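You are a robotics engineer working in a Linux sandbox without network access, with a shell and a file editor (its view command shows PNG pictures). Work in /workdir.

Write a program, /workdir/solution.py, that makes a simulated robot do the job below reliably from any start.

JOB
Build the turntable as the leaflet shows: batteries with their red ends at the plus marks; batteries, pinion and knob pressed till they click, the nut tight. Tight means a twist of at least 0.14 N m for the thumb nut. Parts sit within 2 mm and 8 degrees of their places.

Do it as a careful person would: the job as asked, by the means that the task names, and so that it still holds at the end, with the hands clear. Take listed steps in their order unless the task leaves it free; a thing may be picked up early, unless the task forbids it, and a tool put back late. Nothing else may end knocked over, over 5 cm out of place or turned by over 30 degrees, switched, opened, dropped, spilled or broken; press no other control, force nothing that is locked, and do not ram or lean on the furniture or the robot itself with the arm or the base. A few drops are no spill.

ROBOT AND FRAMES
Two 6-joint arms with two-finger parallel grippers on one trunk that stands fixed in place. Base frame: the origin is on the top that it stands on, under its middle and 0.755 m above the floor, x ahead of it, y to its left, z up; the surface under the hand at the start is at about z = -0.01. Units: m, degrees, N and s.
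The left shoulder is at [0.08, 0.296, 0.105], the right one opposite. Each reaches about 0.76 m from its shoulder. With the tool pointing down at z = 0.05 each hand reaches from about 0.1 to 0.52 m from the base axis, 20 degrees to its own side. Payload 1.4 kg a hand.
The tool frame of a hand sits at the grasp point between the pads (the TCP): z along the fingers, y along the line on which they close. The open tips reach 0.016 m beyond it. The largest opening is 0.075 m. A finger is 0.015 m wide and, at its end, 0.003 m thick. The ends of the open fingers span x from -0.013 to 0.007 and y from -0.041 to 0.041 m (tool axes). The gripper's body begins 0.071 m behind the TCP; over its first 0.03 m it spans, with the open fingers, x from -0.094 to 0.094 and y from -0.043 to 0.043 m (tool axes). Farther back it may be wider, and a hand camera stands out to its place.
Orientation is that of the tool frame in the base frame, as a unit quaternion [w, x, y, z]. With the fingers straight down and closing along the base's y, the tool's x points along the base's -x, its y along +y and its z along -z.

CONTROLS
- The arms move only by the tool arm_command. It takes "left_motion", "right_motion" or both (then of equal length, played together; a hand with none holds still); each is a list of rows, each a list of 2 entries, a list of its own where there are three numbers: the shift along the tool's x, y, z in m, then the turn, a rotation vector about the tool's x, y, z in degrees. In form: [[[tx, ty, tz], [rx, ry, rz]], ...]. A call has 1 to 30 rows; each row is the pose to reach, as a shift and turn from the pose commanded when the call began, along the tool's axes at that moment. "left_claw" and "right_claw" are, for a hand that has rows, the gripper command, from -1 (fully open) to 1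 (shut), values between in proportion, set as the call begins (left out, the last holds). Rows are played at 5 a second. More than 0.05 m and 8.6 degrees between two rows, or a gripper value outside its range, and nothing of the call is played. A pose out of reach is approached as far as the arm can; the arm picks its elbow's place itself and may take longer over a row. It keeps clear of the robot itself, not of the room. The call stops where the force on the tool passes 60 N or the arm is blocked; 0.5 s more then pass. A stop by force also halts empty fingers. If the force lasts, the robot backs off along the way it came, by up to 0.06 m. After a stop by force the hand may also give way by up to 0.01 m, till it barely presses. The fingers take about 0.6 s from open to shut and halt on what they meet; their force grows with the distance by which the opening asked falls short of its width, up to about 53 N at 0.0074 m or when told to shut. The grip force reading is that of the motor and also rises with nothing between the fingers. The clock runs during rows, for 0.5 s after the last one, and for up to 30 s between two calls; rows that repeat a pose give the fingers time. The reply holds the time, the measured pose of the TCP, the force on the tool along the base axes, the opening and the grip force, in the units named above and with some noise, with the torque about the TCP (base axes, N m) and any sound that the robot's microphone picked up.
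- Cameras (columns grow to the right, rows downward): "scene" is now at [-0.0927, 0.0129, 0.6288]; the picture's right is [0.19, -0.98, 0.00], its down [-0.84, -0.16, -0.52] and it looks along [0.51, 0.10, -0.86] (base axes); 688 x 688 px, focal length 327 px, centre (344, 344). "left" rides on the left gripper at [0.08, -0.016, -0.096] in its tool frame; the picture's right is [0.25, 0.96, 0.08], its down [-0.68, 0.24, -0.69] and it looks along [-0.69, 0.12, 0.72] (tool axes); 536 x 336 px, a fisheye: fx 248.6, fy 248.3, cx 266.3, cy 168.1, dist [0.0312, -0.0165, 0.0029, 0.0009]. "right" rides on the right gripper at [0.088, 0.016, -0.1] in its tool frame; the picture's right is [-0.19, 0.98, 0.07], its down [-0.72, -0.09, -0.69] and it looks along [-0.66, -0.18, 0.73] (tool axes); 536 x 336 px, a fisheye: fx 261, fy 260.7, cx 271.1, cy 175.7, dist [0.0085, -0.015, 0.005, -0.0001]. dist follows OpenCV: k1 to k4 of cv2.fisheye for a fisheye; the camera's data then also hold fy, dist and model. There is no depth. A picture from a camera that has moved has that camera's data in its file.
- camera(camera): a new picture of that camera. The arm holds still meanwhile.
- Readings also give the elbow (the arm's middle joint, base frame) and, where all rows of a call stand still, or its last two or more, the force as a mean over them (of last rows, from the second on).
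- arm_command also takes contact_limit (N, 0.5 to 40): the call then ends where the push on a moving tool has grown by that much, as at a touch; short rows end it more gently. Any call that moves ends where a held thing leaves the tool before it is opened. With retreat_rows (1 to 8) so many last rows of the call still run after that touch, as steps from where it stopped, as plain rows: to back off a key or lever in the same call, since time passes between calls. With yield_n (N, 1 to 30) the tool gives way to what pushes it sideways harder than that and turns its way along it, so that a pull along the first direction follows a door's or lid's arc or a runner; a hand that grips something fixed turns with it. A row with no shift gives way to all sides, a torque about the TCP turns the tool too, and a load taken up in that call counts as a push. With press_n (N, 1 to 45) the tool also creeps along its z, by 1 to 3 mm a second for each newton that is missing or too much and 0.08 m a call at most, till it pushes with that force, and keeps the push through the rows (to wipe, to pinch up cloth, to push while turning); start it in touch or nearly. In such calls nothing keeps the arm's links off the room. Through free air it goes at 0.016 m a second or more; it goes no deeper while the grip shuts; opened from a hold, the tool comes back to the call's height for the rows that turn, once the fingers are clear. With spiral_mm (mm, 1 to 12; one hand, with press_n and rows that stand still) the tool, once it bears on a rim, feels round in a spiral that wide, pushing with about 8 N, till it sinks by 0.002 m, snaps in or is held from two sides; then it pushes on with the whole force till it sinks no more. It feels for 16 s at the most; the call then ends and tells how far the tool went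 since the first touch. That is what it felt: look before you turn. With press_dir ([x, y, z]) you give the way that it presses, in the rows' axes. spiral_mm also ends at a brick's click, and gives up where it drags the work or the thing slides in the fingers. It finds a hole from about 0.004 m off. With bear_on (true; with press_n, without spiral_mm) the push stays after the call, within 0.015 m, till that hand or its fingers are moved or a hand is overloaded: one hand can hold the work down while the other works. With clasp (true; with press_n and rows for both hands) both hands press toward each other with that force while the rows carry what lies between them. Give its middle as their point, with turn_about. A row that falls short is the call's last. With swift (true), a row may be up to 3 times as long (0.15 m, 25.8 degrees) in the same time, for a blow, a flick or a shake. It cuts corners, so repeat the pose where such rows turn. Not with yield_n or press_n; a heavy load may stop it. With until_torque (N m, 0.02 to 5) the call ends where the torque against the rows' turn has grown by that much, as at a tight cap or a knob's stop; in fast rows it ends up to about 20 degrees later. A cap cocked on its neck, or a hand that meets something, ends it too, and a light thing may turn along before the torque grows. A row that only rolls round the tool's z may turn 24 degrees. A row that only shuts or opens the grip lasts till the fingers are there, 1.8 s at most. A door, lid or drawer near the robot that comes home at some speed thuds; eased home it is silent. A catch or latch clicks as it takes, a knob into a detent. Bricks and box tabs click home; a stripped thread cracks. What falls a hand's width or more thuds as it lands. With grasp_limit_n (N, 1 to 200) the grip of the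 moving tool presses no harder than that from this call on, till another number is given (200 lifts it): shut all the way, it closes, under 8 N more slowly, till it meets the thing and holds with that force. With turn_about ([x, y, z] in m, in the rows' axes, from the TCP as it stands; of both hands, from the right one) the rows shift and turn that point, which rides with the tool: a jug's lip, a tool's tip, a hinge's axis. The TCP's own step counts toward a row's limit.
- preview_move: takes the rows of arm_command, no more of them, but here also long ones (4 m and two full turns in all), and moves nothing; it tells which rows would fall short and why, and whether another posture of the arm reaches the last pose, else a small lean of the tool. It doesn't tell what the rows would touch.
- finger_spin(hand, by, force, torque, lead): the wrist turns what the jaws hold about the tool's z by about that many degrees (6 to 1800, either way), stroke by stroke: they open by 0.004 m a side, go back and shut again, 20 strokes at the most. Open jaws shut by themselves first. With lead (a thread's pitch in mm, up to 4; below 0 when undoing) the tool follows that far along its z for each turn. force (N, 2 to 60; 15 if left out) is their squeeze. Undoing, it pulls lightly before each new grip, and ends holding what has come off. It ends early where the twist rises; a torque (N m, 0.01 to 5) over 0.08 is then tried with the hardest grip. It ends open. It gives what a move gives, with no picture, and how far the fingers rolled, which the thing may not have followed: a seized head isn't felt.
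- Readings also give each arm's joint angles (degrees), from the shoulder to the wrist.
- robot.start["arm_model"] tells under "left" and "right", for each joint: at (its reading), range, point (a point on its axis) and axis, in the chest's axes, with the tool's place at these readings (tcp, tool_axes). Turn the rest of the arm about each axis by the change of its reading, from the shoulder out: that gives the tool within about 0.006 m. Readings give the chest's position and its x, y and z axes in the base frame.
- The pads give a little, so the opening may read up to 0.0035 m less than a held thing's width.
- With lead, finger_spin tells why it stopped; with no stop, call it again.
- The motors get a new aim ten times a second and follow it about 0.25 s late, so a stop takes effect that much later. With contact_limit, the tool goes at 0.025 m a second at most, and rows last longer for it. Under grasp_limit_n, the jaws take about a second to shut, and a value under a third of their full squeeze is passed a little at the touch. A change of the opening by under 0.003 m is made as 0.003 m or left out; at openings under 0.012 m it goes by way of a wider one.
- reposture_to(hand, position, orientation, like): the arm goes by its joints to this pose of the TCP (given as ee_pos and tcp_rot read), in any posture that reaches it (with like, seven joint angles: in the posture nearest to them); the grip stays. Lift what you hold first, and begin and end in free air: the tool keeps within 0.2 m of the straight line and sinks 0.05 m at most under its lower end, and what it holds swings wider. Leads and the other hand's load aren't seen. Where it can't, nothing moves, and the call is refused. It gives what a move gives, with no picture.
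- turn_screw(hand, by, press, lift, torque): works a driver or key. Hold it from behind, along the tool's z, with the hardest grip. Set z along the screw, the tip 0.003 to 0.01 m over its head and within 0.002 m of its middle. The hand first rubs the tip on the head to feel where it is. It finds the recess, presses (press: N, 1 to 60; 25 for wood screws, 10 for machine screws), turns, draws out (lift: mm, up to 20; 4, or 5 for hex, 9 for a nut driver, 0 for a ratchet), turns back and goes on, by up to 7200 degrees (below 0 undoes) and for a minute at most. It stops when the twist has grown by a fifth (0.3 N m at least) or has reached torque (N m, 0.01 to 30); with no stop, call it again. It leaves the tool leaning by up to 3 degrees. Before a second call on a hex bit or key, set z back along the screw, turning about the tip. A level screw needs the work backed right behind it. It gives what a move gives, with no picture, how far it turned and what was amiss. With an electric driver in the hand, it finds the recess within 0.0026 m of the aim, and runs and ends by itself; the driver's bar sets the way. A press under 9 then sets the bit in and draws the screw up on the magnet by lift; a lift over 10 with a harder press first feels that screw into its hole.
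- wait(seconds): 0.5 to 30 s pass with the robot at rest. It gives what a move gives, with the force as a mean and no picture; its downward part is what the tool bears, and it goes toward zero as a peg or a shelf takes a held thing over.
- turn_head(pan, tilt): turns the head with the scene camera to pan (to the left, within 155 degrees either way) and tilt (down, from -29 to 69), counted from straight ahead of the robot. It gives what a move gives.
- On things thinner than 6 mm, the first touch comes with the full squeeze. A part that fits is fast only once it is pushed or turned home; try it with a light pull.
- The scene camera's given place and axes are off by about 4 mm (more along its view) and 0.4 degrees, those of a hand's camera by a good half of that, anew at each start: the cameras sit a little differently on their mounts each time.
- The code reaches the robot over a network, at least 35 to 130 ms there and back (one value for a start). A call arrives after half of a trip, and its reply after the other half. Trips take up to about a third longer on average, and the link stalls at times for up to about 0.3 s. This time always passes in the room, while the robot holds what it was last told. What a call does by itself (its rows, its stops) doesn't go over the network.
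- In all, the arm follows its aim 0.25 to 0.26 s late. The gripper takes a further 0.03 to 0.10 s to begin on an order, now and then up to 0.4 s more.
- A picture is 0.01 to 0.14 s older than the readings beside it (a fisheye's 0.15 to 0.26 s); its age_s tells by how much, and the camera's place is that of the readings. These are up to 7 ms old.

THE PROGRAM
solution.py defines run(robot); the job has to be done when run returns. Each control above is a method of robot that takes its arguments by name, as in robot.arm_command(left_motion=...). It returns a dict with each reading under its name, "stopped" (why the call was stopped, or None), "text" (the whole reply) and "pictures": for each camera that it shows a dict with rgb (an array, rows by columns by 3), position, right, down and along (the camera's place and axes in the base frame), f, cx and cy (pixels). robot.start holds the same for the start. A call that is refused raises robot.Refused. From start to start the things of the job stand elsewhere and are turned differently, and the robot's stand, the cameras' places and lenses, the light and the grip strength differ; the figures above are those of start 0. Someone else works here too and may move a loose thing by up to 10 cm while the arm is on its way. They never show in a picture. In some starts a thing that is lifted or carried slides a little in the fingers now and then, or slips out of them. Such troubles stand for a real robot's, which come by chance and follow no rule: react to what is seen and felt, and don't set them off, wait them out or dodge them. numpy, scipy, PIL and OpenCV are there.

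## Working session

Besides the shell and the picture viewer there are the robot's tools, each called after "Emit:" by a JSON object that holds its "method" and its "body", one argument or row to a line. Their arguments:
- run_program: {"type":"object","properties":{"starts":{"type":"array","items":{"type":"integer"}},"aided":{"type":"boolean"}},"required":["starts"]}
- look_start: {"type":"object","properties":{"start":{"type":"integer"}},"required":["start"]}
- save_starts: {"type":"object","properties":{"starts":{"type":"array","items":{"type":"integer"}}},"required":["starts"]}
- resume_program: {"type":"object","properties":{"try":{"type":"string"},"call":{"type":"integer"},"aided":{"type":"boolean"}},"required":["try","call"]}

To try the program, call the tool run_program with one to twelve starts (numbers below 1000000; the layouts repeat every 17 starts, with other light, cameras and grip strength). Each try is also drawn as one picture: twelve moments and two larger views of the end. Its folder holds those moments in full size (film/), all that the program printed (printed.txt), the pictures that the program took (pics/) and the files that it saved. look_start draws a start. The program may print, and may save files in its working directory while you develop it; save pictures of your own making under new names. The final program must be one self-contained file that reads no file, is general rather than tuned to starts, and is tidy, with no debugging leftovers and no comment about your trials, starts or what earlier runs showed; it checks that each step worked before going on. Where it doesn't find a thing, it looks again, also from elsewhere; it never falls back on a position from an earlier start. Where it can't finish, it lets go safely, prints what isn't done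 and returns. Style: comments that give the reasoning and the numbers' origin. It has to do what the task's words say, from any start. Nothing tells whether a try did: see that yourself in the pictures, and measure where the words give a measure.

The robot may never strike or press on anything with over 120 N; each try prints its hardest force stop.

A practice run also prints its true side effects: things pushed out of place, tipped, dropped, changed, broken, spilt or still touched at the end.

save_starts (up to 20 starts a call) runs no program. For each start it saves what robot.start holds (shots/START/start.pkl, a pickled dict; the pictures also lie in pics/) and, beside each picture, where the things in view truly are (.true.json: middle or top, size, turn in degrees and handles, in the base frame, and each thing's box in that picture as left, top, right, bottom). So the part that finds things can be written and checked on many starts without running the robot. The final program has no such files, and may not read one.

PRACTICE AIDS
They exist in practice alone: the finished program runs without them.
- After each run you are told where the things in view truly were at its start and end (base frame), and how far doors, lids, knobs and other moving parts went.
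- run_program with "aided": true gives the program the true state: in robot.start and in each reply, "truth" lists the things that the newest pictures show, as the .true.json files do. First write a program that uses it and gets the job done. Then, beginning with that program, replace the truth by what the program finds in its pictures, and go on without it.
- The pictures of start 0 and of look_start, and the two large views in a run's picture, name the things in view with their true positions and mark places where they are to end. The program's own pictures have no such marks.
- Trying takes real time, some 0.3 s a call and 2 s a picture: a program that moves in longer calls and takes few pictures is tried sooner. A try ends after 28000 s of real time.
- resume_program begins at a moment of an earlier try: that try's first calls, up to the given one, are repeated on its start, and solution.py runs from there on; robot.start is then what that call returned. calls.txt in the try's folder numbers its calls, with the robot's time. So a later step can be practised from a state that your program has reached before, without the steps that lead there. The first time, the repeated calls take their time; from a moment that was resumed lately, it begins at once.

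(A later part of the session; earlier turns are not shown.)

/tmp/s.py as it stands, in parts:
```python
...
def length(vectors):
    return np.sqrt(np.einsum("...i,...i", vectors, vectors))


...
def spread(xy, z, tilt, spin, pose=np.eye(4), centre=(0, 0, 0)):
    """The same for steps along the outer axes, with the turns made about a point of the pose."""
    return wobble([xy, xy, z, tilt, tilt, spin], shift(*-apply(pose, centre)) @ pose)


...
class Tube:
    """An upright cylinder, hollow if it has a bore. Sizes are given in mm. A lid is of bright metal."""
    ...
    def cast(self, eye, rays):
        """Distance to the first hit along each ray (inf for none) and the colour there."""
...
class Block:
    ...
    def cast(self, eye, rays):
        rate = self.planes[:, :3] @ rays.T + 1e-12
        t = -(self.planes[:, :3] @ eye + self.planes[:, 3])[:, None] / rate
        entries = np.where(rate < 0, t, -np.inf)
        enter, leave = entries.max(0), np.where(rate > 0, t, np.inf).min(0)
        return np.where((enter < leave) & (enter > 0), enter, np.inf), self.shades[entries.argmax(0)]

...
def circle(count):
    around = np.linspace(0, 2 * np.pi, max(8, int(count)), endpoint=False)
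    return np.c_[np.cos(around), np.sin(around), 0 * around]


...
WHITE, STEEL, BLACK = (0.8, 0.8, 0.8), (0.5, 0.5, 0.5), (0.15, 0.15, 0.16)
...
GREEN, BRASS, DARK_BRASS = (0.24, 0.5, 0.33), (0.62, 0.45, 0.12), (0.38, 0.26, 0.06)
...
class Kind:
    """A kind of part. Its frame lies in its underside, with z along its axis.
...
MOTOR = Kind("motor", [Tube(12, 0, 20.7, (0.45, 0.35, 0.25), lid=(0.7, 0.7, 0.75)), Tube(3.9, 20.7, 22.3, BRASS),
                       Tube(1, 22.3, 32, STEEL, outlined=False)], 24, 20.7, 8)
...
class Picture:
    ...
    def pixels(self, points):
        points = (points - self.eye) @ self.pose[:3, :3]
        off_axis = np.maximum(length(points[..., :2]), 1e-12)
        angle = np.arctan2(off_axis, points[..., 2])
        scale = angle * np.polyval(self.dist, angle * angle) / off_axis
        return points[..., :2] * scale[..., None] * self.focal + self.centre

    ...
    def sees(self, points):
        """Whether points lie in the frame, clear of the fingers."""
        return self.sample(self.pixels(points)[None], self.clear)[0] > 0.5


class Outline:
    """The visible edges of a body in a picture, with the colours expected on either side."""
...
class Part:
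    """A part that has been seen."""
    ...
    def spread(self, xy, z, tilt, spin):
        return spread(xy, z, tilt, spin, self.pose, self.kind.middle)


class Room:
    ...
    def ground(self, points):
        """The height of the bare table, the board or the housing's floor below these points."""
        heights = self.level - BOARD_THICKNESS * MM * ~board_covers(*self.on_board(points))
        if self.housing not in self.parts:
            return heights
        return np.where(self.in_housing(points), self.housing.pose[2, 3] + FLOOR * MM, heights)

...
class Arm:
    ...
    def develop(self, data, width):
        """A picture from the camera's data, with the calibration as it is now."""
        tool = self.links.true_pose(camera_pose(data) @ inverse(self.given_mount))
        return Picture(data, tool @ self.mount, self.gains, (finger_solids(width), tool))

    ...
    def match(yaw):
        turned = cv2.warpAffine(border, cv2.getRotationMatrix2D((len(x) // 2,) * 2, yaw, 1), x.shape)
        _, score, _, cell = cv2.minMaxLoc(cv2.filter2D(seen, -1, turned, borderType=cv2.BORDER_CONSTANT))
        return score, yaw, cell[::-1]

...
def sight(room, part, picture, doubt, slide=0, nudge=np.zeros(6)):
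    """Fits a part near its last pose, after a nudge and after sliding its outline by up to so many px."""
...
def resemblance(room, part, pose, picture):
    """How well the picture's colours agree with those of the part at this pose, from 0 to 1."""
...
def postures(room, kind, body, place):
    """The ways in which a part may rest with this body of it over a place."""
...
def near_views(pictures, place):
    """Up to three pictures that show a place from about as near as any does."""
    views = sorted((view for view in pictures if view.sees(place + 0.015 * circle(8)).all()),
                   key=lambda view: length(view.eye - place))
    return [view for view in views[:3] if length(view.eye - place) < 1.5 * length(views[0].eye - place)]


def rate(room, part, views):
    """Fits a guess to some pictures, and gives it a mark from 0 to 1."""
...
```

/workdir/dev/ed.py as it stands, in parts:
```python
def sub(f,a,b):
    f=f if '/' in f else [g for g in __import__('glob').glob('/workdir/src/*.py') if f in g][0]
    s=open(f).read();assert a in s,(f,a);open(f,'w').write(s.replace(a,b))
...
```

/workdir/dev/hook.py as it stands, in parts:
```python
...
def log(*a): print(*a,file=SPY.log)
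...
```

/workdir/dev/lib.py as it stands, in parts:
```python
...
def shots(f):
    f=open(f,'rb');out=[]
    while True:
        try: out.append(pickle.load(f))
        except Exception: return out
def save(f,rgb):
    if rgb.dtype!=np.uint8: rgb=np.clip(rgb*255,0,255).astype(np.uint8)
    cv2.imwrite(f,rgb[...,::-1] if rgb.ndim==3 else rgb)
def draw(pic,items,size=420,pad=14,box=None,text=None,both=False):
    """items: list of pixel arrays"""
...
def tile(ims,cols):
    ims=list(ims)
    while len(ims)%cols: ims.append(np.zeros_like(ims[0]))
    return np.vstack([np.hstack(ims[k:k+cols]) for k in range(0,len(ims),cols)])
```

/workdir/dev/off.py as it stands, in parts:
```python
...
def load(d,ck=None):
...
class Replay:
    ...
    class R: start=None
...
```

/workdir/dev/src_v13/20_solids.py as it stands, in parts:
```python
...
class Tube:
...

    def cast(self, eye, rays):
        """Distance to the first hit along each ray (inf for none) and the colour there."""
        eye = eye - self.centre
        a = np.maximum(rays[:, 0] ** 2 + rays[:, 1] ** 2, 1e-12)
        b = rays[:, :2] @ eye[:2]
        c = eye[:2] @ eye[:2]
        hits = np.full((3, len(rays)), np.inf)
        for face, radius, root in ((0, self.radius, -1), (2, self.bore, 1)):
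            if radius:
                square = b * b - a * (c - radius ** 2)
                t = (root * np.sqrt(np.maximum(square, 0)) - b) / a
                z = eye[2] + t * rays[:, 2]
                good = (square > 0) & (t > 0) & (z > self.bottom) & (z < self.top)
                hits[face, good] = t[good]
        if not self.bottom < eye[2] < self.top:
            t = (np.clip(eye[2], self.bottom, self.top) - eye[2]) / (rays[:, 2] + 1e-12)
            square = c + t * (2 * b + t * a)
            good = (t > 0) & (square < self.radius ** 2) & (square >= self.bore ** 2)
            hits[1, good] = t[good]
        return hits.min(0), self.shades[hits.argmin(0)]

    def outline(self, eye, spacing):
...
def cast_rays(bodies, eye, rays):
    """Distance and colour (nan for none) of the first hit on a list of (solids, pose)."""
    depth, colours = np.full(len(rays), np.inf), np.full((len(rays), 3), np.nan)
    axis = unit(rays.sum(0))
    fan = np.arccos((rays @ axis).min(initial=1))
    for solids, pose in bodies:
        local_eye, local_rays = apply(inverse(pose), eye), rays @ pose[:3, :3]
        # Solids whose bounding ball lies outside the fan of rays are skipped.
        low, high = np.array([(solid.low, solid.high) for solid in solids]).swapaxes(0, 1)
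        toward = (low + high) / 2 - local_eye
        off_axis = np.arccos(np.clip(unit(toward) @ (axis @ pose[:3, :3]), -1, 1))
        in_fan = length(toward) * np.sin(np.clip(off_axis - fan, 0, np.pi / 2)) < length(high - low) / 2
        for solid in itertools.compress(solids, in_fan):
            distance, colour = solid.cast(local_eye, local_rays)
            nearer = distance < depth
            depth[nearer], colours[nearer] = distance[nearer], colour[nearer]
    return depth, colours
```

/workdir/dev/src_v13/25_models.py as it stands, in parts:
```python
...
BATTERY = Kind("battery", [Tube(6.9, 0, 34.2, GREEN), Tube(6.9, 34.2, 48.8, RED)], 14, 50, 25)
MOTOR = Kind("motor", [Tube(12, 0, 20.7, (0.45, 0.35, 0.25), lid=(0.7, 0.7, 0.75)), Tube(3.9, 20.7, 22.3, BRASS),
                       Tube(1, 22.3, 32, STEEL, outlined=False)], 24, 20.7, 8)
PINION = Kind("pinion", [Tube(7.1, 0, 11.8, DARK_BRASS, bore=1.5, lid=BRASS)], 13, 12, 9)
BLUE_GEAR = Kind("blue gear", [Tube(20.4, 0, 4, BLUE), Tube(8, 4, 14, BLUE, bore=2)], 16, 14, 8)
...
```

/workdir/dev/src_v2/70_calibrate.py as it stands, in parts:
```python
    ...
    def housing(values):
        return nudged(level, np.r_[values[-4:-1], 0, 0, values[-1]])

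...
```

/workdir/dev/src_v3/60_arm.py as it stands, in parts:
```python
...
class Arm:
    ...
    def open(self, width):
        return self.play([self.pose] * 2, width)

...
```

```bash
cd /workdir && cat src/95_run.py src/60_arm.py
```

```text
# ----------------------------------------------------------------------------
# The job.
# ----------------------------------------------------------------------------

# Parts of plain colours are looked for first, so that the dull ones aren't mistaken for them.
KIT = (RED_GEAR, BLUE_GEAR, YELLOW_GEAR, *[BATTERY] * 3, *[POST] * 4, KNOB, NUT, MOTOR, PINION)


class Job:
    def __init__(self, robot):
        self.room = Room()
        self.arms = left, right = [Arm(robot, side, self.room) for side in ("left", "right")]
        left.other, right.other = right, left
        self.seats = leaflet_steps((1, 1, 1))  # those still to fill
        self.lost = []

    def prepare(self):
        room, arms = self.room, self.arms
        pictures = get_bearings(room, arms)
        arms.sort(key=lambda arm: length(arm.links.base - room.housing.middle))
        pictures += survey(room, arms)
        plus_sides = find_plus_sides(room, pictures)
        room.housing.kind = Kind("housing", housing_solids(plus_sides))
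        self.seats = leaflet_steps(plus_sides)
        for kind in KIT:
            find(room, arms, kind, pictures)

    def free_hands(self):
        """After trouble: draws the hands back, and puts down what they still hold."""
        for arm in self.arms:
            if arm.held and arm.held.seat is not None:
                let_go(arm, SPARE_AT_SEAT)
            if arm.pose[2, 3] < 0.125:
                with contextlib.suppress(Trouble):
                    arm.lift(40)
            if arm.held:
                arm.set_fingers(0, rows=3)
                if arm.holds(arm.held.kind):
                    put_down(arm, stopovers(self.room, self.arms, arm.held))
                else:
                    self.lost.append(arm.held)
                    arm.held = None

    def carry(self, seat):
        """Brings a part one leg nearer to its seat."""
        leg = next_leg(self.room, self.arms, seat)
        pick_up(leg)
        if leg.stop is not None:
            put_down(leg.arm, [leg.stop])
        elif ground_rises(self.room, leg.tool, leg.opening) > 1.5:
            # The ground has kept the fingers from a deep grip, and at the seat the part might twist out of it.
            put_down(leg.arm, stopovers(self.room, self.arms, leg.part))
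        else:
            Fitting(leg.arm, seat).build_in()

    def fill(self, seat):
        troubled = False
        for _ in range(16):
            try:
                if troubled:
                    self.free_hands()
                while self.lost:
                    find_again(self.room, self.arms, self.lost[-1])
                    self.lost.pop()
                troubled = False
                if seat.filled:
                    return
                checkpoint(seat.kind.name, self)
                self.carry(seat)
            except Trouble as trouble:
                print(f"Trying again, as {trouble}.")
                log('TROUBLE', trouble); on_trouble()
                troubled = True
                if isinstance(trouble, Missing):
                    self.lost.append(trouble.part)
        raise Defeat(f"the {seat.kind.name} doesn't get into its place")

    def build(self):
        while self.seats:
            self.fill(self.seats[0])
            seat = self.seats.pop(0)
            print(f"The {seat.kind.name} {'has clicked home' if seat.clicks else 'is in its place'}.")
            if seat.kind is PLATTER:
                # From now on it hides most of the housing, so its edges have to stand in.
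                housing = self.room.housing
                housing.kind = Kind("housing", housing.kind.solids + platter_solids(seat.place[2]))
                self.room.parts = [part for part in self.room.parts if part.kind is not PLATTER]


def run(robot):
    job = Job(robot)
    try:
        job.prepare()
        job.build()
        print("The turntable is built.")
    except (Trouble, Defeat) as trouble:
        print(f"Stopped, as {trouble}. Not built in:", ", ".join(seat.kind.name for seat in job.seats))
        with contextlib.suppress(Trouble):
            job.free_hands()
    for arm in job.arms:
        with contextlib.suppress(Trouble):
            arm.park()


# ----------------------------------------------------------------------------
# One arm with its camera.
# ----------------------------------------------------------------------------

def read_pose(reply, side):
    pose = shift(*reply[side + "_ee_pos"])
    pose[:3, :3] = Rotation.from_quat(np.roll(reply[side + "_tcp_rot"], -1)).as_matrix()
    return pose


def camera_pose(data):
    pose = shift(*data["position"])
    pose[:3, :3] = Rotation.from_matrix(np.c_[data["right"], data["down"], data["along"]]).as_matrix()
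    return pose


def as_rows(moves):
    return [[(move[:3] * MM).tolist(), move[3:].tolist()] for move in np.round(moves, 2)]


class Arm:
    def __init__(self, robot, side, room):
        self.robot, self.side, self.room = robot, side, room
        self.links = Linkage(side)
        self.rest = self.lookout(40 if side == "left" else 0)
        self.other = None
        self.gains = np.ones(3)
        # The part in the fingers, its pose in the tool frame as last seen, and as it was gripped.
        self.held = self.grip = self.first_grip = None
        self.clicked = False
        self.note(robot.start)
        self.aim = self.reading  # the commanded pose, but for an unknown constant
        self.data = robot.start["pictures"].get(side) or robot.camera(camera=side)["pictures"][side]
        self.given_mount = self.mount = inverse(self.reading) @ camera_pose(self.data)

    def note(self, reply):
        self.reading = read_pose(reply, self.side)
        self.width = reply[self.side + "_gripper_width"] / MM
        self.force, self.moment = (np.array(reply[self.side + name]) for name in ("_wrist_force", "_moment"))
        if self.held:
            self.held.pose = self.pose @ self.grip
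        return reply

    @property
    def pose(self):
        """Where the tool truly is, as well as that is known."""
        return self.links.true_pose(self.reading)

    def look(self):
        self.data = self.robot.camera(camera=self.side)["pictures"][self.side]
        self.reading = camera_pose(self.data) @ inverse(self.given_mount)
        return self.develop(self.data, self.width)

    def develop(self, data, width):
        """A picture from the camera's data, with the calibration as it is now."""
        tool = self.links.true_pose(camera_pose(data) @ inverse(self.given_mount))
        return Picture(data, tool @ self.mount, self.gains, (finger_solids(width), tool))

    def send(self, moves, width=None, **options):
        """One arm_command, with rows given as steps for nudged()."""
        options[self.side + "_motion"] = as_rows(moves)
        if width is not None:
            options[self.side + "_claw"] = float(np.clip(1 - 2 * width / OPEN, -1, 1))
        expected = nudged(self.reading, moves[-1])
        try:
            reply = self.note(self.robot.arm_command(**options))
        except self.robot.Refused as refusal:
            raise Trouble(f"a move was refused: {refusal}") from None
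        self.aim = self.reading if reply["stopped"] else nudged(self.aim, moves[-1])
        # A pop tells that a part has come off again.
        for sound in re.findall(r"\b(snap|click|pop)", reply["text"]):
            self.clicked = sound != "pop"
        harmless = "torque grew" if self.held else "left the tool"
        if reply["stopped"] and harmless not in reply["stopped"]:
            raise Trouble(reply["stopped"])
        if "out of reach" in reply["text"] and length(difference(expected, self.reading)) > 15:
            raise Trouble("a pose was out of reach")
        return reply

    def play(self, poses, width=None, **options):
        """Moves through these poses, and returns why it stopped short, if so. Rows count from the last command,
        not from where the soft joints have come to rest, so rows taken from the reading also cancel the sag."""
        ahead, stopped = [self.links.reading(pose) for pose in poses], None
        while ahead and not stopped:
            # A call takes 30 rows, at most 50 mm and 8.6 degrees apart.
            rows = [self.reading]
            while ahead and len(rows) <= 30:
                move = difference(rows[-1], ahead[0])
                count = np.ceil(max(length(move[:3]) / 48, length(move[3:]) / 8.4))
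                rows.append(nudged(rows[-1], move / count) if count > 1 else ahead.pop(0))
            stopped = self.send([difference(rows[0], row) for row in rows[1:]], width, **options)["stopped"]
            # Friction and light touches account for up to 20 N.
            if length(self.force) > 30:
                raise Trouble("the hand has met something")
        return stopped

    def spare(self, pose, width):
        """How much nearer (mm, up to 16) than this pose the robot would let the hand come to its column."""
        # The answer depends on where the other arm is, and much on the opening.
        self.other.park()
        if not self.held and abs(self.width - width) > 3:
            self.fly(self.rest, width)
        inward = unit((self.links.base - pose[:3, 3]) * [1, 1, 0])
        way = self.links.sweep(self.pose, self.links.raised(pose, 60), pace=4)[-12:]
        poses = way + [shift(*(gap * inward + rise * UP) * MM) @ pose for gap in range(0, 17, 2) for rise in (15, 0)]
        moves = [difference(self.reading, self.links.reading(each)) for each in poses]
        for last, move in zip(moves, moves[1:]):
            # Beyond half a turn the rows have to count on, or they would go back the long way round.
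            if last[3:] @ move[3:] < -90 ** 2:
                move[3:] -= 360 * unit(move[3:])
        text = self.robot.preview_move(**{self.side + "_motion": as_rows(moves)})["text"]
        barred = [int(row) - len(way) for rows in re.findall(r"short: row ([\d, ]+)", text) for row in rows.split(",")]
        return min(((row - 3) // 2 * 2 for row in barred if row >= 0), default=16)

    def slide(self, target, width=None):
        """A slow, straight move."""
        start = self.pose
        move = difference(start, target)
        count = int(max(length(move[:3]) / 20, length(move[3:]) / 6)) + 1
        self.play([nudged(start, move * k / count) for k in range(1, count + 1)] + [target], width)

    def lift(self, height):
        self.play([self.links.raised(self.pose, rise) for rise in (*np.arange(15, height, 15), height, height)])

    def settle(self, target, within, tries=3):
        """Repeats a move till friction leaves the tool this near (mm) to its target."""
        for _ in range(tries):
            if length(difference(self.pose, target) * [1, 1, 0.6, 0.5, 0.5, 0.3]) > within:
                self.slide(target)

    def set_fingers(self, width, rows=2, **options):
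        self.send(np.zeros((rows, 6)), width, **options)

    def holds(self, kind):
        """Whether the opening is that of such a part; the pads give by up to 3.5 mm."""
        return -4.5 < self.width - kind.width < 2

    # The force reading is mostly friction. How far the command has run ahead of the
    # tool tells a touch much better: one millimetre is about one newton.

    @property
    def lead(self):
        """The command as seen from the tool."""
        return inverse(self.reading) @ self.aim

    def lag(self, free_lead):
        """How far (mm) the tool has been held up since it had this lead."""
        return ((self.reading @ free_lead)[2, 3] - self.aim[2, 3]) / MM

    def command(self, aim):
        """Moves the command itself, 10 mm a row at most."""
        move = difference(self.aim, aim)
        return self.send([*np.linspace(0, move, 2 + int(length(move) / 8))[1:], move])

    def sink(self, depth, most_lag, sideways=lambda: np.zeros(2)):
        """Goes down by this depth (mm) or till the tool is held up, and returns the lag.
        Each step also goes sideways() mm."""
        free_lead, lowest = self.lead, self.pose[2, 3] - depth * MM
        while self.lag(free_lead) < most_lag and self.pose[2, 3] > lowest:
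            self.play([shift(*sideways() * MM, -2.5 * MM) @ self.pose] * 2)
            if self.lag(free_lead) < 0.6:
                free_lead = self.lead
        return self.lag(free_lead)

    def press(self, point, least, most):
        """Pushes a point of the tool frame down with the least force, and ever harder till it has clicked."""
        start, tool = self.aim, self.reading

        def moved():
            return apply(self.reading, point) - apply(tool, point)

        for force in np.arange(5, most + 1, 5):
            # The command follows the point as it sinks, and opposes a drift sideways.
            self.command(self.links.pushing(shift(*moved() * [-0.5, -0.5, 1]) @ start, tool, point, -force * UP))
            # Empty fingers are off a battery's back after 5 mm; a held part may settle by 6 mm.
            slipping = length(moved()[:2]) > (8 if self.held else 5) * MM
            # The robot halts at 60 N.
            if (self.clicked and force >= least) or slipping or length(self.force) > 52:
                break
        # The force is taken off where the hand is now, as going back up would pull the part out again.
        for _ in range(2):
            self.command(shift(*moved() * [slipping, slipping, 1]) @ start)

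    def lookout(self, swivel, yaw=0):
        """A high pose near the arm's own foot, where it meets nothing even in an unknown room."""
        return self.links.upright(swivel, 0.2, 0.15, yaw)

    def choose_rest(self):
        """An arm at rest is turned away from the other one as far as its wall allows."""
        space = Space(self)
        rests = [self.lookout(np.sign(self.links.base[1]) * swivel) for swivel in range(40, 0, -2)]
        self.rest = next((rest for rest in rests if space.arm_gaps(rest, OPEN)[1] > 0.045), self.rest)

    def park(self):
        if length(difference(self.pose, self.rest)) > 25:
            self.fly(self.rest)

    def travel(self, target, width=None):
        self.other.park()
        self.fly(target, width)

    def fly(self, target, width=None):
        """A move through the air that keeps clear of things."""
        for share in (1, 0.5, 0.2, 0):
            way = free_way(self, target, max(self.width, width or 0), share)
            log('way', share, len(way or []))
            if way:
                return self.play(way, width=width)
        raise Trouble("there is no free way for the hand")
```

```bash
cd /workdir && cat dev/lib.py dev/hook.py dev/off.py dev/fat dev/stub dev/odd dev/tr dev/lg dev/ov.py dev/ed.py; ls runs | tail -15
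```

```text
# dev access to the sources as one namespace
import glob,os,sys,pickle,time,json
os.environ.setdefault('OPENBLAS_NUM_THREADS','1')
for _f in sorted(glob.glob('/workdir/src/*.py'))+['/workdir/dev/hook.py']: exec(compile(open(_f).read(),_f,'exec'))
campose=camera_pose;readpose=read_pose
def spy(robot,n=0):
    global SPY
    SPY=Spy(robot,n);return SPY
def shots(f):
    f=open(f,'rb');out=[]
    while True:
        try: out.append(pickle.load(f))
        except Exception: return out
def save(f,rgb):
    if rgb.dtype!=np.uint8: rgb=np.clip(rgb*255,0,255).astype(np.uint8)
    cv2.imwrite(f,rgb[...,::-1] if rgb.ndim==3 else rgb)
def draw(pic,items,size=420,pad=14,box=None,text=None,both=False):
    """items: list of pixel arrays"""
    allp=np.vstack(items) if box is None else np.array(box,float)
    if not len(allp): allp=np.array([[0,0],[536,336]])
    c=(allp.min(0)+allp.max(0))/2;h=(allp.max(0)-allp.min(0)).max()/2+pad;k=size/(2*h)
    M=np.array([[k,0,size/2-k*c[0]],[0,k,size/2-k*c[1]]])
    im=np.clip(cv2.warpAffine(pic.smooth,M,(size,size),flags=cv2.INTER_CUBIC)*255,0,255).astype(np.uint8);raw=im.copy()
    for px,col in zip(items,[(0,255,0),(255,0,255),(0,255,255),(255,255,0)]*9):
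        for p in px: cv2.circle(im,tuple(((p*k+M[:,2])*16).astype(int).tolist()),12,col,-1,cv2.LINE_AA,4)
    if text: cv2.putText(im,text,(3,14),0,.45,(255,255,0),1)
    return np.hstack([raw,im]) if both else im
def tile(ims,cols):
    ims=list(ims)
    while len(ims)%cols: ims.append(np.zeros_like(ims[0]))
    return np.vstack([np.hstack(ims[k:k+cols]) for k in range(0,len(ims),cols)])
# dev harness: logging, call counting, checkpoints
import sys,pickle,time,os
np.set_printoptions(precision=2,suppress=True,linewidth=220)
_KNOWN=('t:','left_','right_','chest','left joints','right joints','head pan')
class Spy:
    def __init__(s,robot,n=0):
        s.r=robot;s.start=robot.start;s.Refused=robot.Refused;s.n=n;s.truth=robot.start.get('truth');s.log=open('log.txt','w',buffering=1);s.t=0;s.last=robot.start;s.shots=open('shots.pk','wb')
    def __getattr__(s,name):
        f=getattr(s.r,name)
        def call(**kw):
            d=f(**kw);s.n+=1
            if name=='camera':
                s.truth=d.get('truth');p=dict(d['pictures'][kw['camera']]);p.update(cam=kw['camera'],n=s.n,truth=s.truth,read={k:v for k,v in s.last.items() if k not in('pictures','truth','text')});pickle.dump(p,s.shots);s.shots.flush()
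                print(f'  #{s.n} camera {kw["camera"]}',file=s.log);return d
            if name=='preview_move': print(f'  #{s.n} preview',d['text'].replace('\n',' | ')[:300],file=s.log);return d
            s.last=d;s.t=d['t']
            side=kw.get('hand') or ('right' if 'right_motion' in kw else 'left');rows=kw.get(side+'_motion')
            o={k.replace(side+'_',''):(round(v,2) if isinstance(v,float) else np.round(v,2).tolist() if isinstance(v,list) else v) for k,v in kw.items() if 'motion' not in k}
            extra=' | '.join(l for l in d['text'].split('\n') if l and not l.startswith(_KNOWN) and not l.startswith('truth'))
            print(f'  #{s.n} t{d["t"]} {side[0]} {name if not rows else len(rows)}',np.round(np.array(rows[-1][0])*1e3,1) if rows else '',o or '','->',np.array(d[side+'_ee_pos'])*1e3,'F',d[side+'_wrist_force'],'w',round(d[side+'_gripper_width']*1e3,1),d[side+'_gripper_force'],d['stopped'] or '',extra[:400],file=s.log)
            return d
        return call
def log(*a): print(*a,file=SPY.log)
def true_pose_of(t,kind):
    if kind is BATTERY: return shift(*t['centre'])@turn(z=t['yaw'])@turn(y=90)@shift(z=-.025)
    h={'motor':32,'pinion':12,'blue gear':14,'yellow gear':14,'red gear':17.5,'ball post':45.5,'platter':22,'speed knob':16,'thumb nut':15}[kind.name]
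    return shift(*t['centre'])@turn(z=t['yaw'])@shift(z=-h/2e3)
def overlay(name,pic,bodies,others=(),centre=None,half=70,size=560):
    pts=[Outline(pic,b[0],b[1],[*others,*[c for c in bodies if c is not b]]).pixels for b in bodies]
    c=pic.pixels(np.array(centre));k=size/(2*half);M=np.array([[k,0,size/2-k*c[0]],[0,k,size/2-k*c[1]]])
    im=np.clip(cv2.warpAffine(pic.smooth,M,(size,size),flags=cv2.INTER_CUBIC)*255,0,255).astype(np.uint8)
    for px,col in zip(pts,[(0,255,0),(255,0,255),(0,255,255),(255,255,0)]*9):
        for p in px: cv2.circle(im,tuple(((p*k+M[:,2])*16).astype(int).tolist()),12,col,-1,cv2.LINE_AA,4)
    im=np.ascontiguousarray(im[::-1,::-1]);cv2.putText(im,f'{SPY.n} {name}',(3,14),0,.5,(255,255,0),1)
    cv2.imwrite(f'o{SPY.n:04d}_{name.replace(" ","_")}.jpg',im[...,::-1])
def checkpoint(tag,job):
    for a in job.arms: a.robot=None
    pickle.dump(job,open(f'ck{SPY.n}.pkl','wb'))
    for a in job.arms: a.robot=SPY
    log('CHECKPOINT',tag,SPY.n,'t',SPY.t,'cpu',round(time.process_time()),time.strftime('%H:%M:%S'))
    if len(job.seats)<=OPT.get('left',-1): raise Halt('enough')
OPT={}
class Halt(Exception): pass
def on_trouble():
    OPT['troubles']=OPT.get('troubles',99)-1
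    if OPT['troubles']<0: raise Halt('troubles')
def show(name,room,part,pose,pic):
    h=room.housing
    overlay(name+' '+part.kind.name,pic,[(part.kind.solids,pose)]+([(h.kind.solids,h.pose)] if length(pose[:2,3]-h.pose[:2,3])<.14 else []),[pic.hand,*[b for b in room.beside(part) if b[0] is not h.kind.solids]],apply(pose,part.kind.middle),240 if part.kind is PLATTER else 70)
def truth_of(room,part):
    c=[t for t in SPY.truth or [] if t['name']==part.kind.name]
    if c:
        t=min(c,key=lambda t:length(t['centre']-part.middle));h=[t for t in SPY.truth if t['name']=='turntable housing'];rel=''
        if h and length(np.array(t['centre'][:2])-h[0]['centre'][:2])<.15:
            y=heading(room.housing.pose[:3,0]);rel=apply(inverse(shift(*h[0]['centre'][:2],h[0]['foot_top_z'][0])@turn(z=y)),[*t['centre'][:2],t['foot_top_z'][0]])*1e3
        log('TRUTH',t['name'],t['centre'],t['yaw'],t['tilt'],'belief-true',((part.middle-t['centre'])*1e3).round(1),'foot in housing',rel)
def dev_run(robot,ck=None,**opt):
    import traceback
    OPT.update(opt)
    try:
        if ck:
            r=spy(robot,int(ck.split('ck')[-1][:-4]));job=pickle.load(open('/workdir/runs/'+ck,'rb'))
            for a in job.arms: a.robot=r;a.note(r.start);a.aim=a.reading
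            if 'fix' in opt: opt['fix'](job)
        else:
            job=Job(spy(robot));job.prepare()
        job.build();log('BUILT');print('built')
        for a in job.arms: a.park()
    except Exception as e:
        log(traceback.format_exc());print('ended',repr(e))
KINDS_BY_NAME={k.name:k for k in list(globals().values()) if isinstance(k,Kind)}
def _kind(n): return KINDS_BY_NAME[n]
Kind.__reduce__=lambda s:(_kind,(s.name,)) if KINDS_BY_NAME[s.name] is s else (Kind,(s.name,s.solids,s.width,s.top,s.depth))

def _block_state(s,d):
    s.__dict__.update(d);s.bounds=np.r_[s.planes,np.c_[np.eye(3),-s.high],np.c_[-np.eye(3),s.low]]
Block.__setstate__=_block_state
Tube.mirrors=Block.mirrors=False
_ki=Kind.__init__;Kind.__init__=lambda s,*a:_ki(s,*a[:5]);Room.missed=[];Room.failed=[]
Part.visits=0;Seat.filled=False
def no_press():
    p=Arm.press
    Arm.press=lambda s,point,least,most: None if s.held and most>10 else p(s,point,least,most)
def only(*wanted):
    """fix for a first checkpoint used from the true start: build only the parts nearest to these (name, x, y)"""
    def fix(job):
        room=job.room;parts=[min((p for p in room.parts if n in p.kind.name),key=lambda p:length(p.middle[:2]*1e3-(x,y))) for n,x,y in wanted]
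        seats=[]
        for p in parts: seats.append([s for s in job.seats if s.kind is p.kind and s not in seats][0])
        job.seats=seats;Room.loose=lambda s,kind:[p for p in s.parts if p.kind is kind and p.seat is None and (p in parts or p not in first)];first=list(room.parts)
    return fix
# offline helpers
import sys;sys.path.insert(0,'/workdir/dev')
import lib
from lib import *
class _S: log=open('/tmp/off.log','w',buffering=1);n=0;truth=None
lib.SPY=_S
def load(d,ck=None):
    f=sorted(glob.glob(d+'/ck*.pkl'),key=lambda f:int(f.split('ck')[-1][:-4]))[-1] if ck is None else f'{d}/ck{ck}.pkl'
    st=pickle.load(open(f,'rb'));sh=shots(d+'/shots.pk');T={}
    for s in sh:
        for t in s['truth'] or []:
            k=(t['name'],)+tuple(np.round(t['centre'],3))
            if not any(o[0]==k[0] and length(np.array(o[1:])-k[1:])<.005 for o in T): T[k]=t
    A={a.side:a for a in st['arms']}
    for a in st['arms']: a.rest=a.lookout(40 if a.side=='left' else 0)
    return st,A,sh,list(T.values())
def named(T,n): return [t for t in T if t['name']==n]
def true_housing(T):
    h=named(T,'turntable housing')[0];l=named(T,'turntable leaflet')[0]
    yaw=heading(np.array(l['centre'])-h['centre'])-heading([.125,.3195])
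    return shift(*h['centre'][:2],h['foot_top_z'][0])@turn(z=yaw)
def true_board(T): return true_housing(T)@shift(.05,-.043)
def dirs(n): return sorted(glob.glob(f'/workdir/runs/{n}_*'),key=lambda d:int(d.split('start')[1]))
def survey_data(d):
    st,A,sh,T=load(d);room=st['room'];room.parts=[room.board,Part(FEET,np.eye(4))]+[p for p in room.parts if p.kind.name in('housing','platter')]
    return st,A,room,T,[A[s['cam']].develop(s,s['read'][s['cam']+'_gripper_width']*1e3) for s in sh[2:]]
class Replay:
    """feeds recorded pictures back, for the steps up to the survey's end"""
def rebuild(d):
    """calibration from the recorded shots of a run"""
    sh=shots(d+'/shots.pk');room=Room();arms=[]
    class R: start=None
    for side in('left','right'):
        s=[s for s in sh if s['cam']==side][0];R.start=dict(s['read'],pictures={side:s});a=Arm(R,side,room);arms.append(a)
        a.look=lambda a=a,s=s:a.develop(s,a.width);calibrate_mount(a);del a.look;a.robot=None
    arms[0].other,arms[1].other=arms[::-1];A={a.side:a for a in arms}
    S=[(A[s['cam']],s) for s in sh[2:16]];find_board(room,developed(S))
    for a in arms: balance_colours(a,developed(S,a))
    room.housing=find_big(room,HOUSING,developed(S));platter=find_big(room,PLATTER,developed(S));room.parts+=[room.housing,platter];sg=[]
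    for i,s in enumerate(sh[16:38]):
        arm=A[s['cam']];part=platter if 10<=i<18 else room.housing;arm.reading=camera_pose(s)@inverse(arm.given_mount)
        fit=sight(room,part,arm.develop(s,75),spread(30,30,6,10),slide=40)
        if fit.support>.6 and fit.count>60:
            sg.append((arm,arm.reading,part,inverse(arm.pose)@fit.pose,np.linalg.inv(np.linalg.cholesky(fit.doubt+spread(1,1,.2,.2)))));solve_links(arms,sg)
    room.board.pose[2,3]=room.housing.pose[2,3];find_board(room,developed(S))
    pickle.dump(dict(arms=arms,room=room),open(d+'/ck999.pkl','wb'))
def survey_set(d):
    """room with only the big parts, arms, truth and the pictures up to the survey's end"""
    d='/workdir/runs/'+d;f=sorted(glob.glob(d+'/ck*.pkl'),key=lambda f:int(f.split('ck')[-1][:-4]))
    st=pickle.load(open(f[0],'rb'));n=int(f[0].split('ck')[-1][:-4])
    if isinstance(st,dict): st=pickle.load(open(f[-1],'rb'));n=9999
    else:
        st=dict(room=st.room,arms=st.arms)
        for l in open(d+'/log.txt'):
            if l.startswith('  #'): n=int(l.split()[0][1:])
            if l.startswith('redness'): break
    sh=[s for s in shots(d+'/shots.pk') if s['n']<=n];T={}
    for s in sh:
        for t in s['truth'] or []:
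            k=(t['name'],)+tuple(np.round(t['centre'],3))
            if not any(o[0]==k[0] and length(np.array(o[1:])-k[1:])<.005 for o in T): T[k]=t
    A={a.side:a for a in st['arms']};room=st['room']
    for a in st['arms']: a.rest=a.lookout(40 if a.side=='left' else 0)
    room.parts=[room.board,Part(FEET,np.eye(4))]+[p for p in room.parts if p.kind.name in('housing','platter')]
    return st,room,list(T.values()),[A[s['cam']].develop(s,s['read'][s['cam']+'_gripper_width']*1e3) for s in sh[2:]]
#!/bin/bash
# self-contained build with the logging harness
cd /workdir; (for f in src/*.py; do cat $f; echo; done; sed 's/^Kind.__reduce__.*//;s/^_ki=.*//' dev/hook.py; cat <<'P'
import types
_m=types.ModuleType('lib');sys.modules['lib']=_m
for _k,_v in list(globals().items()):
    if isinstance(_v,(type,types.FunctionType)) and _v.__module__==Job.__module__: _v.__module__='lib' if _v is not Job else _v.__module__;setattr(_m,_k,_v)
Job.__module__='lib'
Kind.__reduce__=lambda s:(_kind,(s.name,)) if KINDS_BY_NAME[s.name] is s else (Kind,(s.name,s.solids,s.width,s.top,s.depth))
def spy(robot,n=0):
    global SPY
    SPY=Spy(robot,n);return SPY
P
echo "def run(robot): dev_run(robot,$1)") > solution.py
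#!/bin/bash
# stub "args for dev_run"
printf "import sys;sys.path.insert(0,'/workdir/dev');import lib\ndef run(robot): lib.dev_run(robot,$1)\n" > /workdir/solution.py
#!/bin/bash
# only the unusual legs of runs
python /workdir/dev/sm.py "$@" | sed 's/NOTE refit [0-9. ]*//g' | grep -Ev "^[a-z ]* #[0-9]* m\.[4-9][0-9]* m\.[4-9][0-9]* g (g )?rel[0-4]\.[0-9] (P[1-4] (low[-0-9.]* ){1,3}(<snap F[0-9.]*>|SEAT-?[01]\.[0-9]/0\.[5-9][0-9]*)|down[-0-9.]* m\.[5-9][0-9]*) load" | cut -c1-${W:-210}
#!/bin/bash
# tr run k before after : log round the k-th trouble
f=/workdir/runs/$1/log.txt; n=$(grep -n "^TROUBLE" $f | sed -n "$2p" | cut -d: -f1)
head -$((n-1)) $f | grep -v "camera\|preview\|^way 1\|^search\|^housing" | tail -$3 | sed 's/  */ /g;s/\[ /[/g' | cut -c1-${W:-200}
tail -n +$n $f | grep -v "camera\|preview\|^way 1\|^search\|^housing" | head -$((1+$4)) | sed 's/  */ /g;s/\[ /[/g' | cut -c1-${W:-200}
#!/bin/bash
# lg run from to [width]
awk -v a=$2 -v b=$3 '/^  #[0-9]+ /{n=substr($1,2)+0} n>=a&&n<=b' /workdir/runs/$1/log.txt | grep -v "camera\|^way 1\|^search" | sed 's/  */ /g;s/\[ /[/g' | cut -c1-${4:-170}
# ov.py run from to [pattern] ... : montage of overlays
import sys,glob,cv2,numpy as np
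a=sys.argv[1:];size=int(a.pop(0));ims=[]
while a:
    r,lo,hi=a[:3];a=a[3:];seen=set()
    for f in sorted(glob.glob(f'/workdir/runs/{r}/o*.jpg')):
        n=int(f.split('/o')[-1][:4])
        if int(lo)<=n<=int(hi): ims.append(cv2.resize(cv2.imread(f),(size,size),interpolation=cv2.INTER_AREA))
c=1300//size
while len(ims)%c: ims.append(0*ims[0])
cv2.imwrite('/tmp/a.png',np.vstack([np.hstack(ims[k:k+c]) for k in range(0,len(ims),c)]))
def sub(f,a,b):
    f=f if '/' in f else [g for g in __import__('glob').glob('/workdir/src/*.py') if f in g][0]
    s=open(f).read();assert a in s,(f,a);open(f,'w').write(s.replace(a,b))
def between(f,a,b,new):
    f=f if '/' in f else [g for g in __import__('glob').glob('/workdir/src/*.py') if f in g][0]
    s=open(f).read();i=s.index(a);j=s.index(b,i+1) if b else len(s);open(f,'w').write(s[:i]+new+s[j:])
058_start230
058_start231
058_start232
058_start233
058_start245
059_start219
059_start222
059_start234
059_start242
059_start244
059_start246
059_start249
059_start250
059_start255
059_start258
```

```bash
cd /workdir && ls runs/059_start244 | grep -v "^o0" | head -30; dev/lg 059_start244 340 480 150 | grep -v "^ #" | head -40; ls runs/059_start258 | grep ck
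```

```text
calls.txt
ck134.pkl
ck160.pkl
ck200.pkl
ck232.pkl
ck269.pkl
ck294.pkl
ck330.pkl
film
film.png
log.txt
pics
printed.txt
shots.pk
solution.py
load motor [-0.06 0.25 28.31] [0.01 -0. -1. ] [0.04 0.25 0.13 0.02 -0.17 -0. ] 0.94 77
release 0.4 [-15.94 14.37 109.48 56.38 -0.38 -36.42]
TROUBLE stopped in row 5 (left hand): the held thing left the tool; the commanded pose is now the measured one
FIND motor 0 0.5 [199.07 355.95 46.79] [-0.99 0.12 0.05]
FIND motor 1 0.48 [164.94 -9.64 1.89] [-0.76 -0.64 -0.11]
FIND motor 2 0.4 [-2.04 256.58 -3.3 ] [-0.09 0.99 -0.06]
FIND motor 3 0.35 [337.72 245.77 23.52] [-0.07 0.06 1. ]
FIND motor 4 0.36 [345.59 242.98 23.02] [0.03 0.04 1. ]
FIND motor 5 0.33 [217.29 351.7 7.26] [-0.39 0.03 0.92]
ck1053.pkl
ck1146.pkl
ck1239.pkl
ck131.pkl
ck166.pkl
ck190.pkl
ck232.pkl
ck259.pkl
ck298.pkl
ck336.pkl
ck404.pkl
ck498.pkl
ck592.pkl
ck685.pkl
ck779.pkl
ck870.pkl
ck962.pkl
```

```bash
cd /workdir && cat > /tmp/m1.py <<'E'
import sys;sys.path.insert(0,'/workdir/dev')
from off import *
d='/workdir/runs/059_start244'
job=pickle.load(open(d+'/ck330.pkl','rb'));room=job.room;A={a.side:a for a in job.arms}
sh=[s for s in shots(d+'/shots.pk') if s['n']>343]
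room.parts=[p for p in room.parts if p.kind is not MOTOR]
P=[(s['n'],A[s['cam']].develop(s,s['read'][s['cam']+'_gripper_width']*1e3)) for s in sh]
place=np.array([.165,-.007,0])
ims=[]
for n,p in P:
    if p.sees(place+0.015*circle(8)).all() and length(p.eye-place)<.3:
        c=p.pixels(place);ims.append(draw(p,[np.zeros((0,2))],size=260,box=[c-25,c+25],text=f'{n} {length(p.eye-place):.2f}'))
print([n for n,_ in P][:20],len(ims))
save('/tmp/a.png',tile(ims[:15],5))
E
python /tmp/m1.py
```

```text
[347, 349, 351, 353, 356, 359, 362, 365, 367, 370, 373, 375, 377, 379, 381, 383, 385, 387, 389, 391] 15
```

View /tmp/a.png

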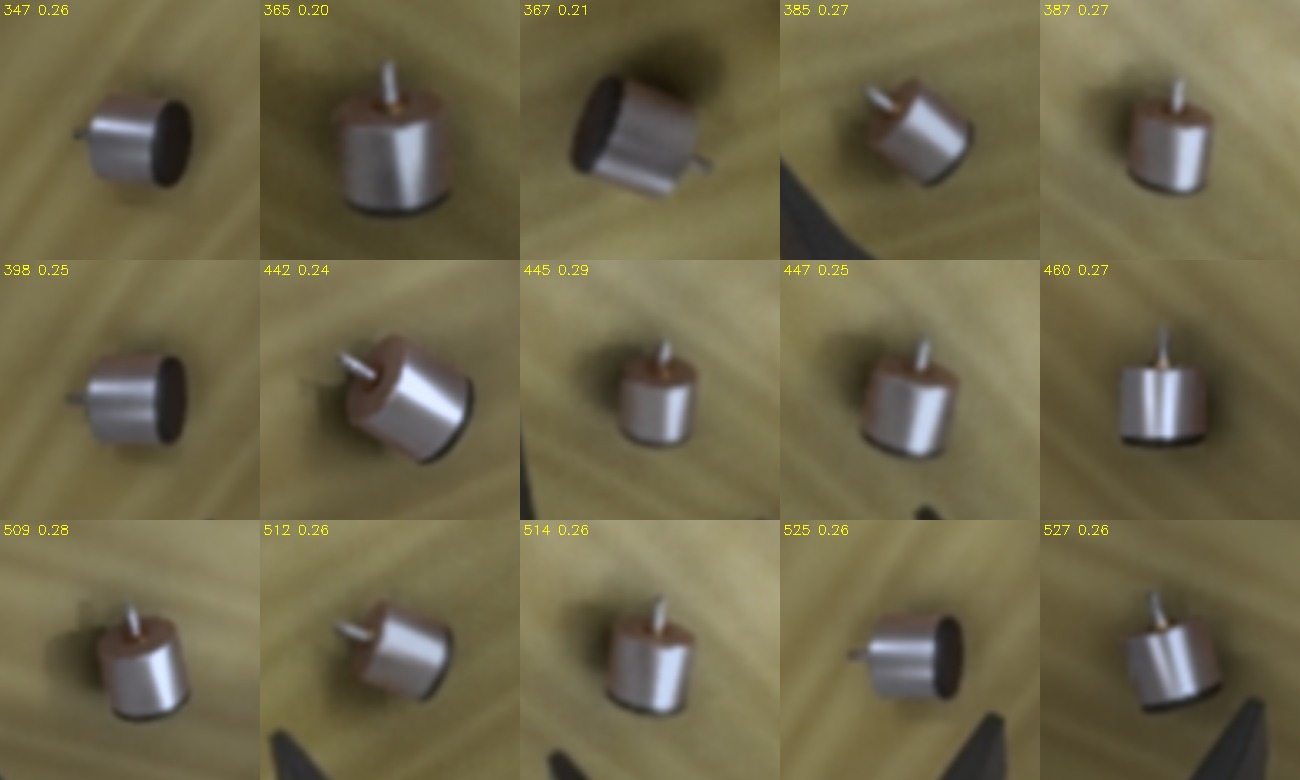

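```bash
cd /workdir && cat > /tmp/e1.py <<'E'
import sys;sys.path.insert(0,'/workdir/dev')
from ed import *
sub('20_','''    def cast(self, eye, rays):
        """Distance to the first hit along each ray (inf for none) and the colour there."""''','''    def cast(self, eye, rays, lying):
        """Distance to the first hit along each ray (inf for none) and the colour there."""''')
sub('20_','''        return hits.min(0), self.shades[hits.argmin(0)]
''','''        # Bright metal mirrors the ceiling on whichever face is up.
        shades = self.shades[[1, 0, 2]] if lying and self.mirrors else self.shades
        return hits.min(0), shades[hits.argmin(0)]
''')
sub('20_','''    def cast(self, eye, rays):
        rate''','''    def cast(self, eye, rays, lying):
        rate''')
sub('20_','solid.cast(local_eye, local_rays)','solid.cast(local_eye, local_rays, abs(pose[2, 2]) < 0.5)')
sub('25_','''MOTOR = Kind("motor", [Tube(12, 0, 20.7, (0.45, 0.35, 0.25), lid=(0.7, 0.7, 0.75)), Tube(3.9, 20.7, 22.3, BRASS),
                       Tube(1, 22.3, 32, STEEL, outlined=False)], 24, 20.7, 8)''','''MOTOR = Kind("motor", [Tube(12, 0, 20.7, (0.45, 0.35, 0.25), lid=(0.7, 0.7, 0.75)), Tube(3.9, 20.7, 22.3, BRASS),
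                       Tube(1, 22.3, 32, STEEL, outlined=False), Tube(12, -0.05, 0, BLACK, outlined=False)],
             24, 20.7, 8)''')
E
python /tmp/e1.py; grep -n "\.cast(" src/*; cat > /tmp/m2.py <<'E'
import sys;sys.path.insert(0,'/workdir/dev')
from off import *
d='/workdir/runs/059_start244'
job=pickle.load(open(d+'/ck330.pkl','rb'));room=job.room;A={a.side:a for a in job.arms}
sh=[s for s in shots(d+'/shots.pk') if s['n']>343]
print([p.middle for p in room.parts if p.kind is MOTOR],room.housing.middle)
room.parts=[p for p in room.parts if p.kind is not MOTOR]
P=[(s['n'],A[s['cam']].develop(s,s['read'][s['cam']+'_gripper_width']*1e3)) for s in sh]
ims=[]
for upto,place in ((356,(.199,.356,0)),(362,(.165,-.007,0)),(367,(.165,-.007,0)),(430,(.165,-.007,0))):
    pics=[p for n,p in P if n<=upto];place=np.array(place);place[2]=room.ground(place)
    views=near_views(pics,place);R=[]
    for pose in postures(room,MOTOR,MOTOR.solids[0],place):
        part=Part(MOTOR,pose);R.append((rate(room,part,views),part))
    R.sort(key=lambda r:-r[0])
    print(upto,[(round(m,2),p.pose[:3,2].round(1),(p.middle*1e3).round()) for m,p in R[:4]])
    part=R[0][1]
    for v in views:
        f=sight(room,part,v,part.spread(5,2,8,10),6)
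        ims.append(draw(v,[Outline(v,MOTOR.solids,f.pose).pixels],size=260,text=f'{f.support:.2f} {f.weakest:.2f} {resemblance(room,part,f.pose,v):.2f}'))
save('/tmp/a.png',tile(ims[:15],5))
E
python /tmp/m2.py
```

```text
src/20_solids.py:146:            distance, colour = solid.cast(local_eye, local_rays, abs(pose[2, 2]) < 0.5)
[array([0.22, 0.03, 0.01])] [0.31 0.19 0.04]
356 [(np.float64(0.66), array([-1. ,  0.2, -0. ]), array([200., 373.,  33.])), (np.float64(0.65), array([-1. ,  0.2, -0. ]), array([200., 377.,  36.])), (np.float64(0.62), array([ 1., -0., -0.]), array([209., 371.,  31.])), (np.float64(0.6), array([-0.1,  1. ,  0. ]), array([205., 376.,  29.]))]
362 [(np.float64(0.68), array([-0.8, -0.6, -0.1]), array([165., -10.,   2.])), (np.float64(0.61), array([0.8, 0.6, 0.1]), array([174.,  -3.,   2.])), (np.float64(0.6), array([0.8, 0.6, 0.1]), array([174.,  -3.,   2.])), (np.float64(0.36), array([-0.1, -1. , -0.1]), array([172., -13.,   2.]))]
367 [(np.float64(0.38), array([-0.9, -0.5, -0. ]), array([164.,  -7.,   4.])), (np.float64(0.37), array([-0.5,  0.9, -0. ]), array([168.,  -4.,   2.])), (np.float64(0.29), array([ 0.7, -0.8,  0.1]), array([165.,   0.,   2.])), (np.float64(0.24), array([ 0.9, -0.4,  0. ]), array([175., -14.,   3.]))]
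430 [(np.float64(0.38), array([-0.9, -0.5,  0. ]), array([163.,  -8.,   4.])), (np.float64(0.36), array([-0.5,  0.9, -0. ]), array([168.,  -4.,   2.])), (np.float64(0.31), array([ 0.7, -0.8,  0.1]), array([165.,   0.,   2.])), (np.float64(0.25), array([ 0.6, -0.8, -0. ]), array([164.,   0.,   4.]))]
```

View /tmp/a.png

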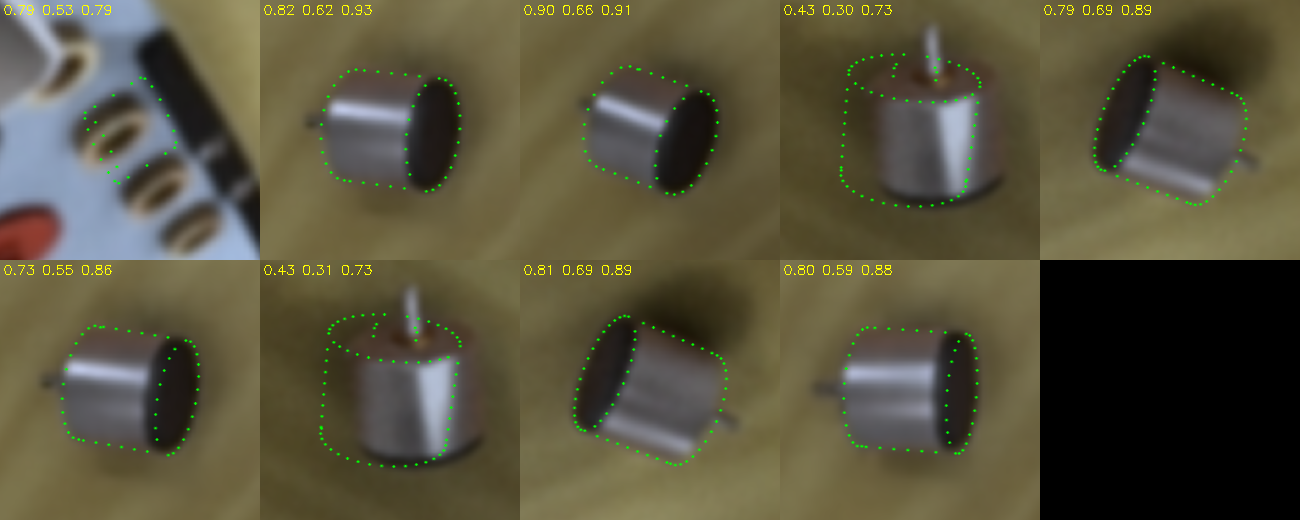

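```bash
cd /workdir && cat > dev/slips.py <<'E'
import glob,re
for f in sorted(glob.glob('/workdir/runs/0[4-9]*/log.txt')):
    L=open(f).read().split('\n');kind=None
    for i,l in enumerate(L):
        if l.startswith('CHECKPOINT'): kind=re.match(r'CHECKPOINT ([a-z ]+) ',l).group(1)
        if l.startswith('TROUBLE') and 'left the tool' in l:
            F=[]
            for m in L[i+1:]:
                if m.startswith('CHECKPOINT'): break
                if m.startswith('FIND'): F.append(m)
            print(f.split('/')[3],kind,'|',len(F),re.sub(r' +',' ',F[-1][5:]) if F else '', 'BUILT' if 'BUILT' in L else '')
E
python dev/slips.py
```

```text
047_start58 battery | 2 battery 1 0.62 [ 205.39 -270. 5.13] [-0.76 -0.65 0.01] 
050_start74 thumb nut | 1 thumb nut 0 0.71 [135.94 46.69 -1.35] [-0.05 -0.06 1. ] BUILT
050_start75 battery | 1 battery 0 0.93 [499.91 8.68 7.06] [ 0.6 0.8 -0.05] 
058_start218 platter | 0  BUILT
058_start232 battery | 1 battery 0 0.73 [424.42 -40.81 3.45] [-0.37 -0.93 -0.04] BUILT
059_start219 platter | 0  BUILT
059_start244 motor | 9 motor 8 0.32 [345.93 242.02 23.83] [0.03 0.03 1. ] 
059_start250 battery | 1 battery 0 0.89 [ 440.68 -130.98 5.96] [-0.4 0.92 -0.02] BUILT
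```

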